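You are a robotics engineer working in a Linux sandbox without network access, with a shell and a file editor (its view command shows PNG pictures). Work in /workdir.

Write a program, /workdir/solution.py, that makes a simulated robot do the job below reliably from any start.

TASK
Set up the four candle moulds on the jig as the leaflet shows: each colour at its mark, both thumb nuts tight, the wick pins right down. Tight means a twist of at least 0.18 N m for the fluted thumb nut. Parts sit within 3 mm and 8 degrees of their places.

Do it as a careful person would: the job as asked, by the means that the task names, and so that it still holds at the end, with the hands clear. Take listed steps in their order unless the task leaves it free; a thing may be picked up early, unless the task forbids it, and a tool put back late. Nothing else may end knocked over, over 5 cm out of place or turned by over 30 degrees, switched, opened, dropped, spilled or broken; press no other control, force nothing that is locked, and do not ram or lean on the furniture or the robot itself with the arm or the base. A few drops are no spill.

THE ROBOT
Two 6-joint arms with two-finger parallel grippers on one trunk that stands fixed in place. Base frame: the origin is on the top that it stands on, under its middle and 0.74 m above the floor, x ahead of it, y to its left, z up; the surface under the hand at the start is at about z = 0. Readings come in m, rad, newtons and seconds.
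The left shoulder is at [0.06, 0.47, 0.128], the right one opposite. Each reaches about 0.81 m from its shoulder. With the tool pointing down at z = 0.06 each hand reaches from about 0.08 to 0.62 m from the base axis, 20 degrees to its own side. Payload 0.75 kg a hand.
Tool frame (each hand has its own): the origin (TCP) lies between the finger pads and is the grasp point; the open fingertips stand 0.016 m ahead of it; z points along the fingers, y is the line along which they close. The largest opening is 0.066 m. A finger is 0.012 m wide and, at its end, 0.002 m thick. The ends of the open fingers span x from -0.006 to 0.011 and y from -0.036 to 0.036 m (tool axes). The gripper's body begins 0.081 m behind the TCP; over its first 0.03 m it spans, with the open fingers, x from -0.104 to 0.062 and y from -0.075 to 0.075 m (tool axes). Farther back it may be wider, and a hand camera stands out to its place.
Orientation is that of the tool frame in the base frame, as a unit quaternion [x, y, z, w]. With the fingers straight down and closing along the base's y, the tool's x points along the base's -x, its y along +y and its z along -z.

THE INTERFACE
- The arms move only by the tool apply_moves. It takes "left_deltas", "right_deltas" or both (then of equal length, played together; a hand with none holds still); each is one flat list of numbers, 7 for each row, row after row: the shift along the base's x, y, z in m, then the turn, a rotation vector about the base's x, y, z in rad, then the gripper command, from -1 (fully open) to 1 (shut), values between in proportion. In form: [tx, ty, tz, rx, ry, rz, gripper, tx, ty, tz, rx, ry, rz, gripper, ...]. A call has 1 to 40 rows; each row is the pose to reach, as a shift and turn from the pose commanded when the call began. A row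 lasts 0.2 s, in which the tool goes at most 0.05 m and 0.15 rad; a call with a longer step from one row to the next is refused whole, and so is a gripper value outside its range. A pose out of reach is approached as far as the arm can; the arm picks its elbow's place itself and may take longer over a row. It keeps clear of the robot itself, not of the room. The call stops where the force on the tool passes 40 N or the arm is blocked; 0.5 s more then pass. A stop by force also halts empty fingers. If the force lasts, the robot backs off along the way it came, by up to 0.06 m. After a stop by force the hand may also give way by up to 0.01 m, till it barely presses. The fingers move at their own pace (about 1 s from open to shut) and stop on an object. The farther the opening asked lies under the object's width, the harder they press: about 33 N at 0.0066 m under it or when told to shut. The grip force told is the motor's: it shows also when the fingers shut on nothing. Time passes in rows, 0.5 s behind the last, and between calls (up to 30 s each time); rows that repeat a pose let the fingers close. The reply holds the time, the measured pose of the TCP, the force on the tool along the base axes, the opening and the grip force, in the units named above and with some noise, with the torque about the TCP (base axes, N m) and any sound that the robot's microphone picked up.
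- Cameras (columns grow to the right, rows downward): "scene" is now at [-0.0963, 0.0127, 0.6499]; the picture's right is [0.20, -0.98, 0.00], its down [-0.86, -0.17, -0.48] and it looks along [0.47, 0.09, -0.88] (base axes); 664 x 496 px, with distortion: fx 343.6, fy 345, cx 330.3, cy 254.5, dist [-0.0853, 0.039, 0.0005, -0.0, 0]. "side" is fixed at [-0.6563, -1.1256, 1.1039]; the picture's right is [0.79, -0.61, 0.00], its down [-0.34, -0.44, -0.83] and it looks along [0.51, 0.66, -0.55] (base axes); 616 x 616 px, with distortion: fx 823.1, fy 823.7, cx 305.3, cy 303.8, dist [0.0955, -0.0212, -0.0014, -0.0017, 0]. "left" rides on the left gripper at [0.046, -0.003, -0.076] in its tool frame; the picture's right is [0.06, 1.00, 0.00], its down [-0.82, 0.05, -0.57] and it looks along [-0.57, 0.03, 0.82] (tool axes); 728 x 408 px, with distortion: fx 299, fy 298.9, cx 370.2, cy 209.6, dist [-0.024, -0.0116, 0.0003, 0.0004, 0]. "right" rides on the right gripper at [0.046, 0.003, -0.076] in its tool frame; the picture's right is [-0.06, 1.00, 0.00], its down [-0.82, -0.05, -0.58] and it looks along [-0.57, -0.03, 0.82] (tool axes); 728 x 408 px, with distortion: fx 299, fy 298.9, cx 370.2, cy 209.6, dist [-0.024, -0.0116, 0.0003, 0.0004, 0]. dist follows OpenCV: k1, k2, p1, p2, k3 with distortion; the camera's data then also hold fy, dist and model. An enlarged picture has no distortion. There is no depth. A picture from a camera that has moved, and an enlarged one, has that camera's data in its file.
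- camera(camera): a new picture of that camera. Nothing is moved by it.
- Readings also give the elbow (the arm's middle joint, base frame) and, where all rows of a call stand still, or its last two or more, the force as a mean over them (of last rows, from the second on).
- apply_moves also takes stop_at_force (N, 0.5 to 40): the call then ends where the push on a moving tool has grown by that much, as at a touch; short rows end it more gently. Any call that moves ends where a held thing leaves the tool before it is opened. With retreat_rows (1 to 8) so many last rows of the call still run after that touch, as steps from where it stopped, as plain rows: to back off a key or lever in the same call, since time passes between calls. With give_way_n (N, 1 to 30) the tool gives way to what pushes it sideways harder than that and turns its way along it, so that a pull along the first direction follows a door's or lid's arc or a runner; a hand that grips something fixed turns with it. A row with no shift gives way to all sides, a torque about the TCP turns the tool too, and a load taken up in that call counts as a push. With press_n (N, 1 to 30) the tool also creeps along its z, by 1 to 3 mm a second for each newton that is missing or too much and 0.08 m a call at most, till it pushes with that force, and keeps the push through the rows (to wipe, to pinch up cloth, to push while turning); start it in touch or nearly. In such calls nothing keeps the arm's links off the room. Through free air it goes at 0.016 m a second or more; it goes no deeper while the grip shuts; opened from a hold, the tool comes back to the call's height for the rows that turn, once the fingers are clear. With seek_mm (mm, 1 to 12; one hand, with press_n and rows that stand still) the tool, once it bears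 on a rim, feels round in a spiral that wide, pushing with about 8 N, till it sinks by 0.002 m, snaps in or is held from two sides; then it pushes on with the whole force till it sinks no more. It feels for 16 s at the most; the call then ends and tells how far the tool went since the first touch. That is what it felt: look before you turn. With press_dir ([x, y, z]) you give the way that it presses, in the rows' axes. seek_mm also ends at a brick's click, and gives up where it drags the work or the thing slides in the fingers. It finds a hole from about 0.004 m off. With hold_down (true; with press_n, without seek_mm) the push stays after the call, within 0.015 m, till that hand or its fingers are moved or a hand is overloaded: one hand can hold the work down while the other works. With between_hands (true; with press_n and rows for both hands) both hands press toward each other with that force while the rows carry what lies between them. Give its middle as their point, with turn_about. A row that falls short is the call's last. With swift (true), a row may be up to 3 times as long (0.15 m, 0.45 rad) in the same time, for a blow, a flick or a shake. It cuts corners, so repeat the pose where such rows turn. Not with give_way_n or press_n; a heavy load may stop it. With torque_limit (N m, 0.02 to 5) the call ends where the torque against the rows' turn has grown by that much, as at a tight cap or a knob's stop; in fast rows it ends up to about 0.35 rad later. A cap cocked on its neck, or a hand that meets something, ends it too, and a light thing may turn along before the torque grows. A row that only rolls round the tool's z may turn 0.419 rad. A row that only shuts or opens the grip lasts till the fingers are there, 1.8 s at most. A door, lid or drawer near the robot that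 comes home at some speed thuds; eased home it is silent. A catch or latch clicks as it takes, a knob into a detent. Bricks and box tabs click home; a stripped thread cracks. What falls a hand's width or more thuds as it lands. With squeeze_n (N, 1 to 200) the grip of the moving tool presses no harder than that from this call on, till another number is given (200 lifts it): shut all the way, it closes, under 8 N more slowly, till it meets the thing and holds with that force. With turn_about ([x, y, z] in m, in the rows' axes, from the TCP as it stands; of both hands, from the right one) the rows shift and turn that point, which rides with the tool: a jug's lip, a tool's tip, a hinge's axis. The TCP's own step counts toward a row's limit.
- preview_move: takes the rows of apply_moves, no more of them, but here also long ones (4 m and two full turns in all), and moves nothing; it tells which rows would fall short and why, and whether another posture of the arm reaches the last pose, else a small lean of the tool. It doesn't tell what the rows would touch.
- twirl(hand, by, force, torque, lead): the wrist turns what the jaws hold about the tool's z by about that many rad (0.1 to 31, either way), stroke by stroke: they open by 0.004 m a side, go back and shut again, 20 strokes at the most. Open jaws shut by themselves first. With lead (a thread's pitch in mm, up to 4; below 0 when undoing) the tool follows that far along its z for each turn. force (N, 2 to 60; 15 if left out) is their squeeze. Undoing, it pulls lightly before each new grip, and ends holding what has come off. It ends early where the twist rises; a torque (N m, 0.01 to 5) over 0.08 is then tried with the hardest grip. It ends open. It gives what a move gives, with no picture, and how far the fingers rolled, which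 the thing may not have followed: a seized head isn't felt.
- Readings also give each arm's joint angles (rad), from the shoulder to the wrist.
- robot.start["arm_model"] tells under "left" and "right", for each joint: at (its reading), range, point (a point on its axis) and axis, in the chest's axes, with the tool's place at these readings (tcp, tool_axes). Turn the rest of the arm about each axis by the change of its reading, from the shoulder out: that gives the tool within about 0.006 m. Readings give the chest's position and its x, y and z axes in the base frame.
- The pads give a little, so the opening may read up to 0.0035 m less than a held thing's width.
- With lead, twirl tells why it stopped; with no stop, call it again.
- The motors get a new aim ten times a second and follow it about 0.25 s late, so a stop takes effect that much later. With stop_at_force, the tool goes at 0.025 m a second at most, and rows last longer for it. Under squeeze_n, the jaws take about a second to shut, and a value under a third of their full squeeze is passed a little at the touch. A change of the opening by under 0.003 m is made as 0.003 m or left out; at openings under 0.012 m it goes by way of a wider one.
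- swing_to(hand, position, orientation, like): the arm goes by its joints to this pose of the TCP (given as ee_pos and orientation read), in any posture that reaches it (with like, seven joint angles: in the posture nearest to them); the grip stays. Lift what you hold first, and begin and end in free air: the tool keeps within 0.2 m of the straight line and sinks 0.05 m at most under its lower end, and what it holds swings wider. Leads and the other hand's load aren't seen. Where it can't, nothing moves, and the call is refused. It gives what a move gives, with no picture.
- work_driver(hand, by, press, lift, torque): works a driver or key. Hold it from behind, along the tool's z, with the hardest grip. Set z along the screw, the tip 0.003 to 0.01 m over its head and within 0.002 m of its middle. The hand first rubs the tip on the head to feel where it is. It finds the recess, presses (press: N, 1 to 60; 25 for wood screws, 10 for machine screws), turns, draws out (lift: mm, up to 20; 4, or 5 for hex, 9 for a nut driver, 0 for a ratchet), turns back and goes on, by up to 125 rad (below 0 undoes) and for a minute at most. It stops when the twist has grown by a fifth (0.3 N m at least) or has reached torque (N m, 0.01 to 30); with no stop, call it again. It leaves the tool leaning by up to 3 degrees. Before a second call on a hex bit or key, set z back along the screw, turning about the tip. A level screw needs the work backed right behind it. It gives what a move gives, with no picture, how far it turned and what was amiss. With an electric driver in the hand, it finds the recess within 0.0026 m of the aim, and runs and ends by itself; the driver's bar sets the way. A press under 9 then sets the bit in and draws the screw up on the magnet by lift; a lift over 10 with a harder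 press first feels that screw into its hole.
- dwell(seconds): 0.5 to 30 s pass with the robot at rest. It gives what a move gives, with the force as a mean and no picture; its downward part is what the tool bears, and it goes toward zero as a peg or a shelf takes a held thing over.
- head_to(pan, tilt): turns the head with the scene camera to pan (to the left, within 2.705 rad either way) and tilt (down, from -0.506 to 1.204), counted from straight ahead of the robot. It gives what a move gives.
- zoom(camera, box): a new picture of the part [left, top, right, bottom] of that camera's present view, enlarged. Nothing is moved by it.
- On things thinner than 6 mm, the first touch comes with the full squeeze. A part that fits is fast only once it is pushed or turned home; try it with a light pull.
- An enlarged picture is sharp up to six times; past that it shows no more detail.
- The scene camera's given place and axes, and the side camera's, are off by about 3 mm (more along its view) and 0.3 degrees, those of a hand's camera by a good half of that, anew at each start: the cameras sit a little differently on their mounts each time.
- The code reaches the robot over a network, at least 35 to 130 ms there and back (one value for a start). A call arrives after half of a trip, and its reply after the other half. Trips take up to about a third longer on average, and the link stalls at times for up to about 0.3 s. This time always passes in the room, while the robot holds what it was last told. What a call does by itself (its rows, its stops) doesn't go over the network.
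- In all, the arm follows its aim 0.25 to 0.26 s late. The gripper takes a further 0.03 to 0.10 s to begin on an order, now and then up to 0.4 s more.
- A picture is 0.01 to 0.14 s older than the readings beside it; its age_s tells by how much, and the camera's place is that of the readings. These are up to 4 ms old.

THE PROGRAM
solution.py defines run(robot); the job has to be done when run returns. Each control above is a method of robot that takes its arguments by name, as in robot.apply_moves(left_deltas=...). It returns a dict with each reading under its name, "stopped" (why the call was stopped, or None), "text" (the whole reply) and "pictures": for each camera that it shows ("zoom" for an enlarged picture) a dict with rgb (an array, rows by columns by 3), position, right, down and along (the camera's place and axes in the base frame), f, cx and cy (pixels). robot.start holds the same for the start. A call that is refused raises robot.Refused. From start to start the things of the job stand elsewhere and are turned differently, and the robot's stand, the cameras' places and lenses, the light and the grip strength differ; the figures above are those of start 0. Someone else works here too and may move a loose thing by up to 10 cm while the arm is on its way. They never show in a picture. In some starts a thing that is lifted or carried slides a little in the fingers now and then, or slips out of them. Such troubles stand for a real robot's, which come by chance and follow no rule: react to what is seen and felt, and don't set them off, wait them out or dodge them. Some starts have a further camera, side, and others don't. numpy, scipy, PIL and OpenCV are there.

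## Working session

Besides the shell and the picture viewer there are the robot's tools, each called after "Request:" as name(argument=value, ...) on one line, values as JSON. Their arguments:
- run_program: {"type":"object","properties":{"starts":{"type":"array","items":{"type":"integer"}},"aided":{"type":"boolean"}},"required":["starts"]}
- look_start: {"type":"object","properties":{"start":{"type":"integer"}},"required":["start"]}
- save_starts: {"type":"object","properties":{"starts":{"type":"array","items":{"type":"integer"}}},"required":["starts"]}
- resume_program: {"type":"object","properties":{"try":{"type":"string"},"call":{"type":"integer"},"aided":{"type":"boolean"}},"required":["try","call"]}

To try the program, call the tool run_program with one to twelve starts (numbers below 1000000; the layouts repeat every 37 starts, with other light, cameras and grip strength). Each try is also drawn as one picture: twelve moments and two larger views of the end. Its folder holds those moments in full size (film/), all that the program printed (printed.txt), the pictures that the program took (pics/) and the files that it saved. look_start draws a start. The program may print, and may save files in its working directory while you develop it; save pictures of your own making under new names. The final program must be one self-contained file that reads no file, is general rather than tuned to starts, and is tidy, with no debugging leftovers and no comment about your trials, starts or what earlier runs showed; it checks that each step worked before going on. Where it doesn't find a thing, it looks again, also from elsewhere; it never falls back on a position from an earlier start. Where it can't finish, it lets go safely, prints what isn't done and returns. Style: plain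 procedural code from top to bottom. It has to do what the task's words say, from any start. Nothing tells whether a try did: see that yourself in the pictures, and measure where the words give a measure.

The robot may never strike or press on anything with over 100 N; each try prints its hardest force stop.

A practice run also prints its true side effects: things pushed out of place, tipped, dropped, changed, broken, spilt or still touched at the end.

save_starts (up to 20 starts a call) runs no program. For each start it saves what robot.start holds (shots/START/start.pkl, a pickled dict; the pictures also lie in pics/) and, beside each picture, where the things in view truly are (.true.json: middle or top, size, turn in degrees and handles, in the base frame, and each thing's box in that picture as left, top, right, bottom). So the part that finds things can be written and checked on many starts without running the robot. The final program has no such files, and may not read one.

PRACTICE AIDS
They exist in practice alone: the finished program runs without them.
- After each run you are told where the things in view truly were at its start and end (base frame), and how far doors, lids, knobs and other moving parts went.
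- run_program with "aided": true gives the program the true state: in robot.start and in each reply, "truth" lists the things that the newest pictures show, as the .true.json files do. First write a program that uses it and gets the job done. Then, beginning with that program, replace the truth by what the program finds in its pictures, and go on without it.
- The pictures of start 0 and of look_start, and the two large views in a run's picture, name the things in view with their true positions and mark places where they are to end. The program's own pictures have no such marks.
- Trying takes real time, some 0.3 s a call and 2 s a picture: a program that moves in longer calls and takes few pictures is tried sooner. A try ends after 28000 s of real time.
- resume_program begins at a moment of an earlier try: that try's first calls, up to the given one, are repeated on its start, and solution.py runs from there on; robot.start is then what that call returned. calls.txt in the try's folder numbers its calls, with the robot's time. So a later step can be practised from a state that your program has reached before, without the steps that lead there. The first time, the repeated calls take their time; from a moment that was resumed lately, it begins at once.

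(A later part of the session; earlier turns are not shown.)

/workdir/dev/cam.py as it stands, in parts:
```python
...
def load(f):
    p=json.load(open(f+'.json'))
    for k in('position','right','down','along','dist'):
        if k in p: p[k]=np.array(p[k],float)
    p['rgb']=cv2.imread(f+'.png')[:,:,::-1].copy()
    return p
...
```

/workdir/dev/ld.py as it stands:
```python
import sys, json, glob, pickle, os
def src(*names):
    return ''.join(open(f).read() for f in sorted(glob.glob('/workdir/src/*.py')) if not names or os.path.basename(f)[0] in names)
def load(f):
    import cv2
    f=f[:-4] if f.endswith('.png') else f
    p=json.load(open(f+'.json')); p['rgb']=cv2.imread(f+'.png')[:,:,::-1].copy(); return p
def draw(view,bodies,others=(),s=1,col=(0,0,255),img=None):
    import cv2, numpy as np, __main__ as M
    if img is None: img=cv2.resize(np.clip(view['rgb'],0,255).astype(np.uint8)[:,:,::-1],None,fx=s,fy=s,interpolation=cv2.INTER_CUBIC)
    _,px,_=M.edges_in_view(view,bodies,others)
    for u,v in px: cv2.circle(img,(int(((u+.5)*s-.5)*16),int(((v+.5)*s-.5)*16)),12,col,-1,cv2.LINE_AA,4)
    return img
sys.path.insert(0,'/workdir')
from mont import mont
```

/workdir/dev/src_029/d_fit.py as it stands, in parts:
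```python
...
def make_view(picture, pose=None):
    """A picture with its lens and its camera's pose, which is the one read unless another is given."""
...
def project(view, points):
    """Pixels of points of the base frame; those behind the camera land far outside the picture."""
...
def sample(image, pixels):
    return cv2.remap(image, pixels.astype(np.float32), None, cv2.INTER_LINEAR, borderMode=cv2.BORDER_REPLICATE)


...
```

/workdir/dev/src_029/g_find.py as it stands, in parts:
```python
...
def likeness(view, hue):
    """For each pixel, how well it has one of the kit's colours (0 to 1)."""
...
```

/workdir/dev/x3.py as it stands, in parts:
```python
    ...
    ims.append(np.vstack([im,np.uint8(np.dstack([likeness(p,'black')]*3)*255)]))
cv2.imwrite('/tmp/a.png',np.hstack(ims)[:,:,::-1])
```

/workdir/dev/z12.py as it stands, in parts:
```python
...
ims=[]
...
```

View /workdir/runs/029_start29/film.png

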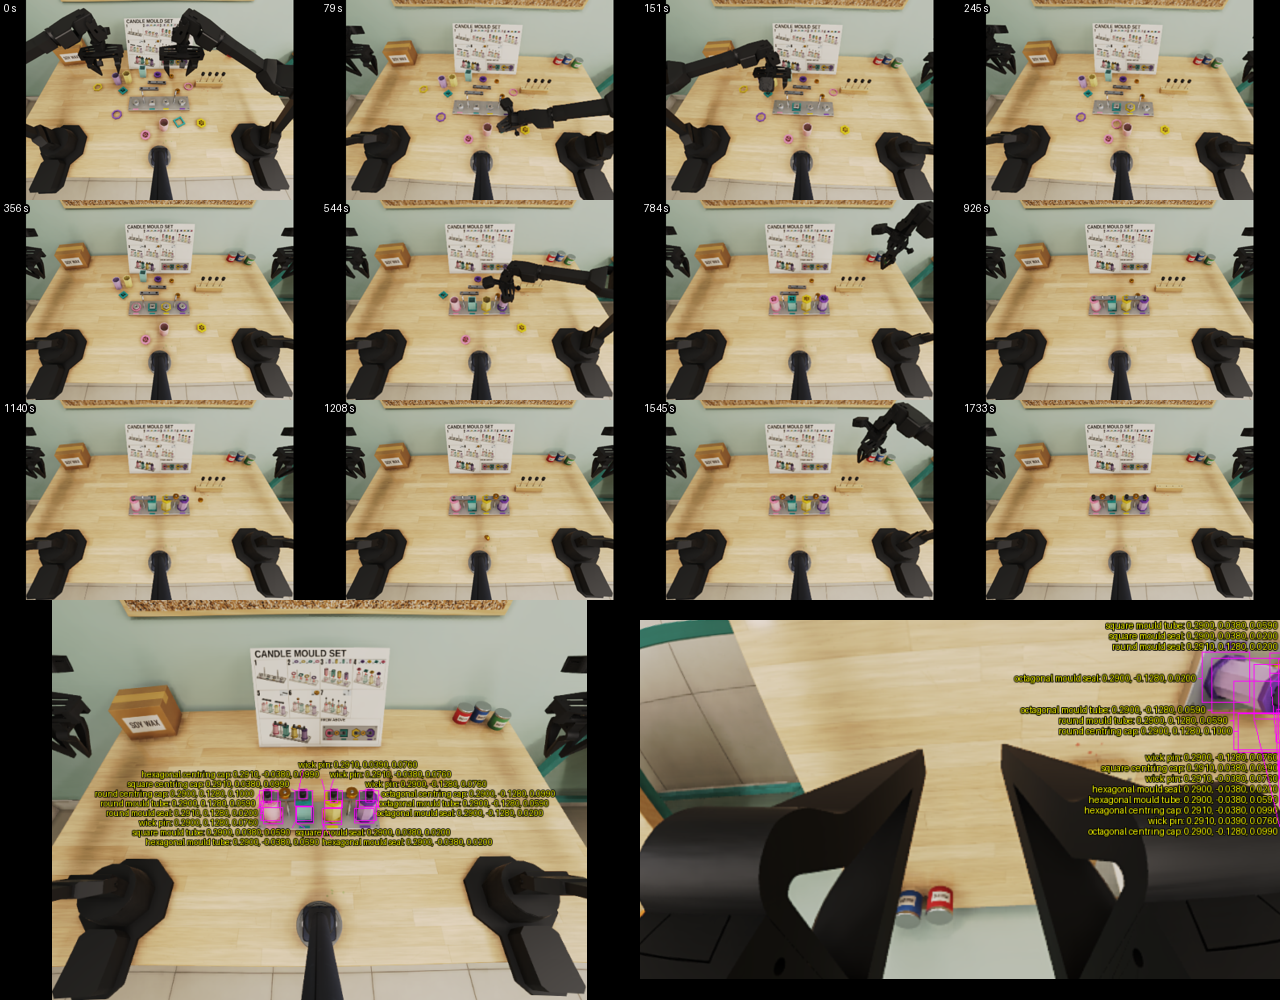

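```bash
cd /workdir/dev; cat > end.py <<'E'
from off import *
import re
tag=sys.argv[1]; ims=[]
for d in sorted(glob.glob(f'../runs/{tag}_*')):
    Z=sorted(glob.glob(d+'/pics/*_zoom.png'),key=lambda f:int(os.path.basename(f).split('_')[0]))[-9:]
    vs=[make_view(load(f)) for f in Z]
    # find the jig roughly from purple and pink patches, then warp all tiles into one view
    f=1400; size=(2700,2000); tot=np.zeros(size[::-1]+(3,),np.float32); w=np.full(size[::-1],1e-6,np.float32)
    for t in vs:
        s=f/t['f'][0]; M=np.c_[np.eye(2)*s,np.array(size)/2-s*t['centre']]
        r,c=(np.minimum(np.arange(n),np.arange(n)[::-1]) for n in t['rgb'].shape[:2])
        fd=cv2.warpAffine(np.minimum.outer(r,c).astype(np.float32),M,size); tot+=cv2.warpAffine(t['rgb'],M,size)*fd[...,None]; w+=fd
    v=dict(vs[0],rgb=tot/w[...,None],f=np.array([f,f]),centre=np.array(size)/2,cache={})
    best=max(((sample(likeness(v,'purple'),project(v,np.array([[[x,y-0.128,0.06]]]))).sum()+sample(likeness(v,'pink'),project(v,np.array([[[x,y+0.128,0.06]]]))).sum()+sample(likeness(v,'teal'),project(v,np.array([[[x,y+0.038,0.06]]]))).sum(),x,y) for x in (0.24,0.29) for y in np.arange(-0.15,0.21,0.05)))
    u=project(v,np.array([best[1],best[2],0.07])).astype(int)
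    im=np.uint8(v['rgb'].clip(0,255))[u[1]-190:u[1]+190,u[0]-400:u[0]+400].copy()
    cv2.putText(im,os.path.basename(d),(5,20),0,0.7,(255,0,0),2); ims.append(im)
for k in range(0,len(ims),6):
    part=ims[k:k+6]; part+=[part[0]*0]*(6-len(part))
    cv2.imwrite(f'/tmp/end{k//6}.png',np.vstack([np.hstack(part[i:i+2]) for i in (0,2,4)])[:,:,::-1])
E
python3 end.py 029; ls /tmp/end*
```

```text
/tmp/end0.png
/tmp/end1.png
```

View /tmp/end0.png

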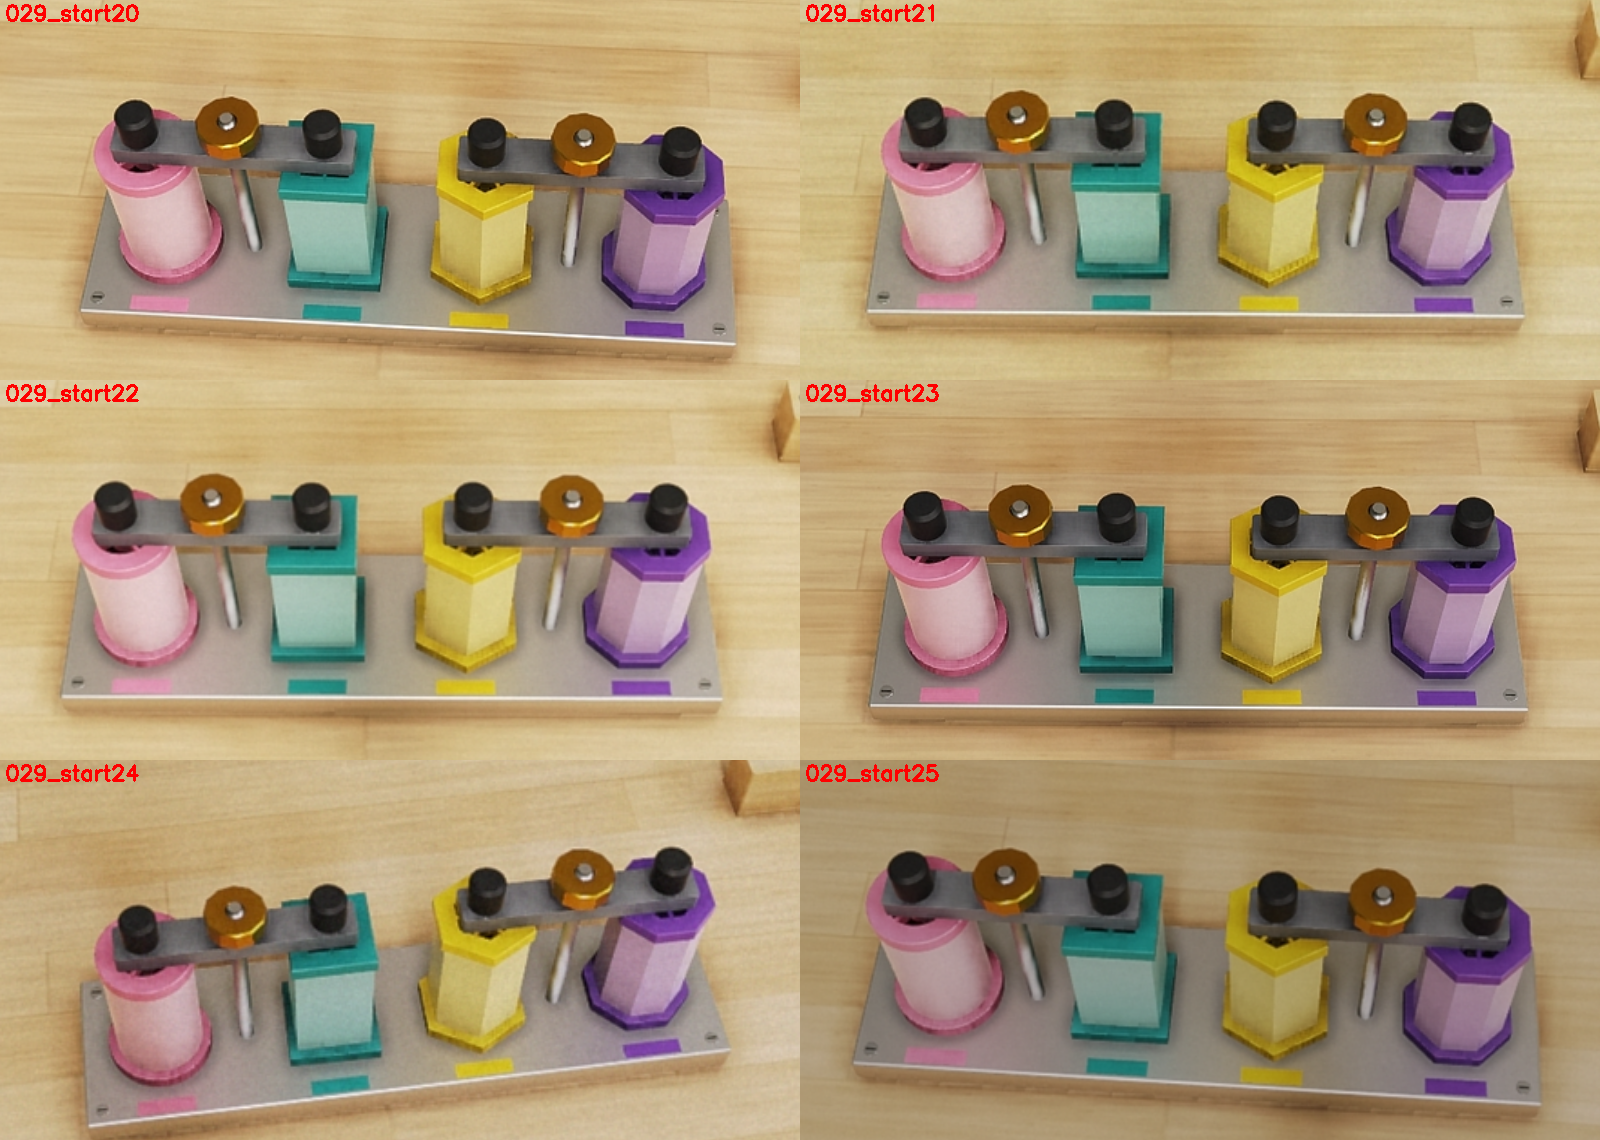

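View /tmp/end1.png

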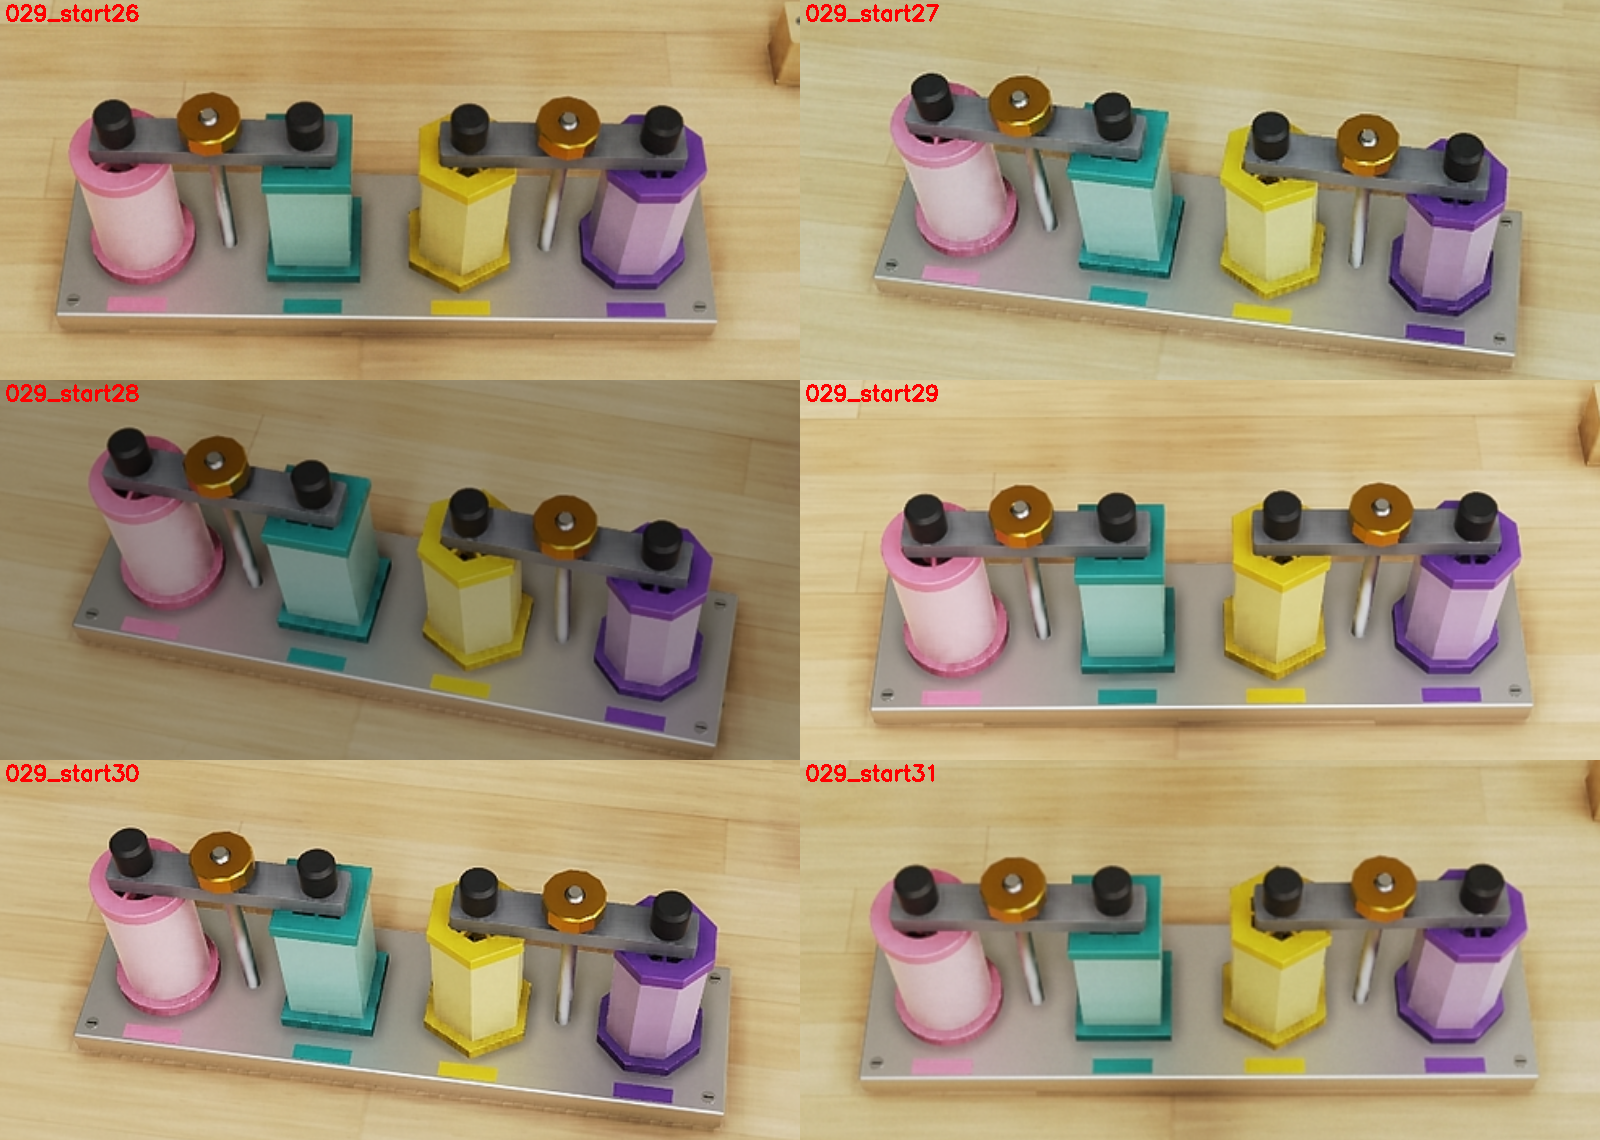

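```bash
cd /workdir/dev; head -5 ../runs/029_start29/calls.txt; for s in 20 24 28 29 30 23; do echo "== $s: surveys at calls:" $(grep head_to ../runs/029_start$s/calls.txt | awk '{print $1}'); done; for s in 20 24 28 29 30 23; do echo $s $(ls ../runs/029_start$s/pics/*_scene.png | xargs -n1 basename | sort -n | sed 's/_scene.png//'); done
```

```text
1 1.0 s apply_moves
2 1.9 s swing_to
3 5.3 s apply_moves
4 6.4 s apply_moves
5 7.2 s swing_to
== 20: surveys at calls: 4 249 364 475 541 687 835 995
== 24: surveys at calls: 8 211 346 456 519 684 827 951
== 28: surveys at calls: 7 210 295 331 443 520 810 1004
== 29: surveys at calls: 8 218 259 369 509 529 586 649 812 823 864 1039 1202
== 30: surveys at calls: 8 154 268 386 503 565 855 1047
== 23: surveys at calls: 7 206 343 452 544 744 755 927 1050 1061 1141
20 000 006 282 402 516 584 734 885 1049
24 000 011 242 385 499 563 733 879 1005
28 000 009 238 326 363 478 557 855 1053
29 000 011 251 294 409 553 573 632 696 863 874 916 1094 1260
30 000 011 180 301 424 545 608 905 1101
23 000 010 235 379 491 586 791 802 977 1103 1114 1195
```

```bash
cd /workdir/dev; python3 - <<'E'
from off import *
def im(s,n,t=''):
    x=cv2.imread(f'../runs/029_start{s}/pics/{n:03d}_scene.png')[90:400,90:580].copy(); cv2.putText(x,f'{s}:{n}',(5,18),0,0.6,(0,0,255),2); return x
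rows=[[im(20,584),im(20,734),im(24,563),im(24,733)],[im(28,238),im(28,326),im(29,251),im(29,294)],[im(30,11),im(30,180),im(29,409),im(29,553)]]
cv2.imwrite('/tmp/a.png',np.vstack([np.hstack(r) for r in rows]))
E
ls ../runs/029_start29/pics/*.png | xargs -n1 basename | sort -n | awk -F_ '$1>=530 && $1<=632' | tr '\n' ' '
```

```text
530_right.png 532_right.png 537_right.png 539_right.png 541_right.png 545_right.png 549_right.png 553_scene.png 554_zoom.png 555_zoom.png 556_zoom.png 557_zoom.png 558_zoom.png 559_zoom.png 560_zoom.png 561_zoom.png 562_zoom.png 564_right.png 565_zoom.png 568_right.png 569_zoom.png 573_scene.png 574_zoom.png 575_zoom.png 576_zoom.png 577_zoom.png 578_zoom.png 579_zoom.png 580_zoom.png 581_zoom.png 582_zoom.png 584_left.png 585_zoom.png 588_left.png 589_zoom.png 596_right.png 598_right.png 599_zoom.png 602_right.png 603_zoom.png 606_right.png 608_right.png 614_right.png 616_right.png 618_right.png 620_right.png 624_right.png 628_right.png 632_scene.png 
```

View /tmp/a.png

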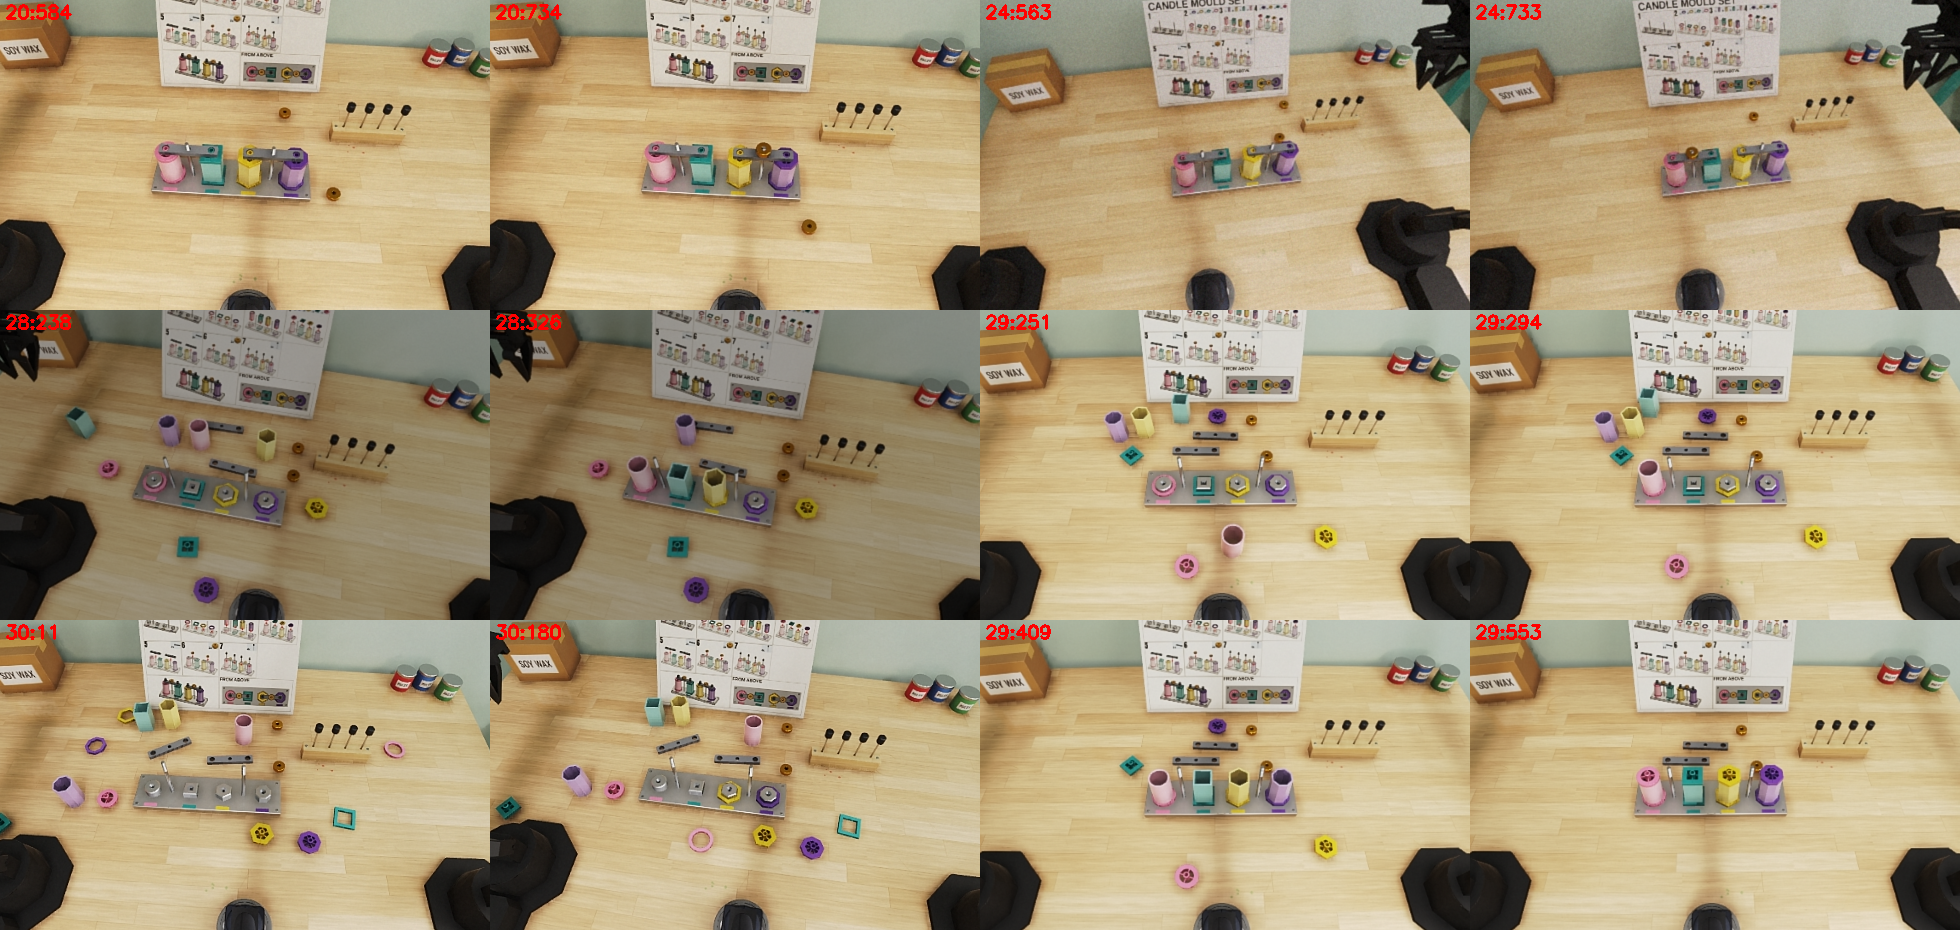

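```bash
cd /workdir/dev; python3 - <<'E'
import cv2,numpy as np
ims=[]
for n in ('541_right','545_right','549_right','565_zoom','569_zoom','585_zoom','589_zoom','599_zoom'):
    x=cv2.resize(cv2.imread(f'../runs/029_start29/pics/{n}.png'),(728,408)); cv2.putText(x,n,(5,18),0,0.6,(0,0,255),2); ims.append(x)
cv2.imwrite('/tmp/a.png',np.vstack([np.hstack(ims[i:i+2]) for i in (0,2,4,6)]))
E
```

```text
(no output)
```

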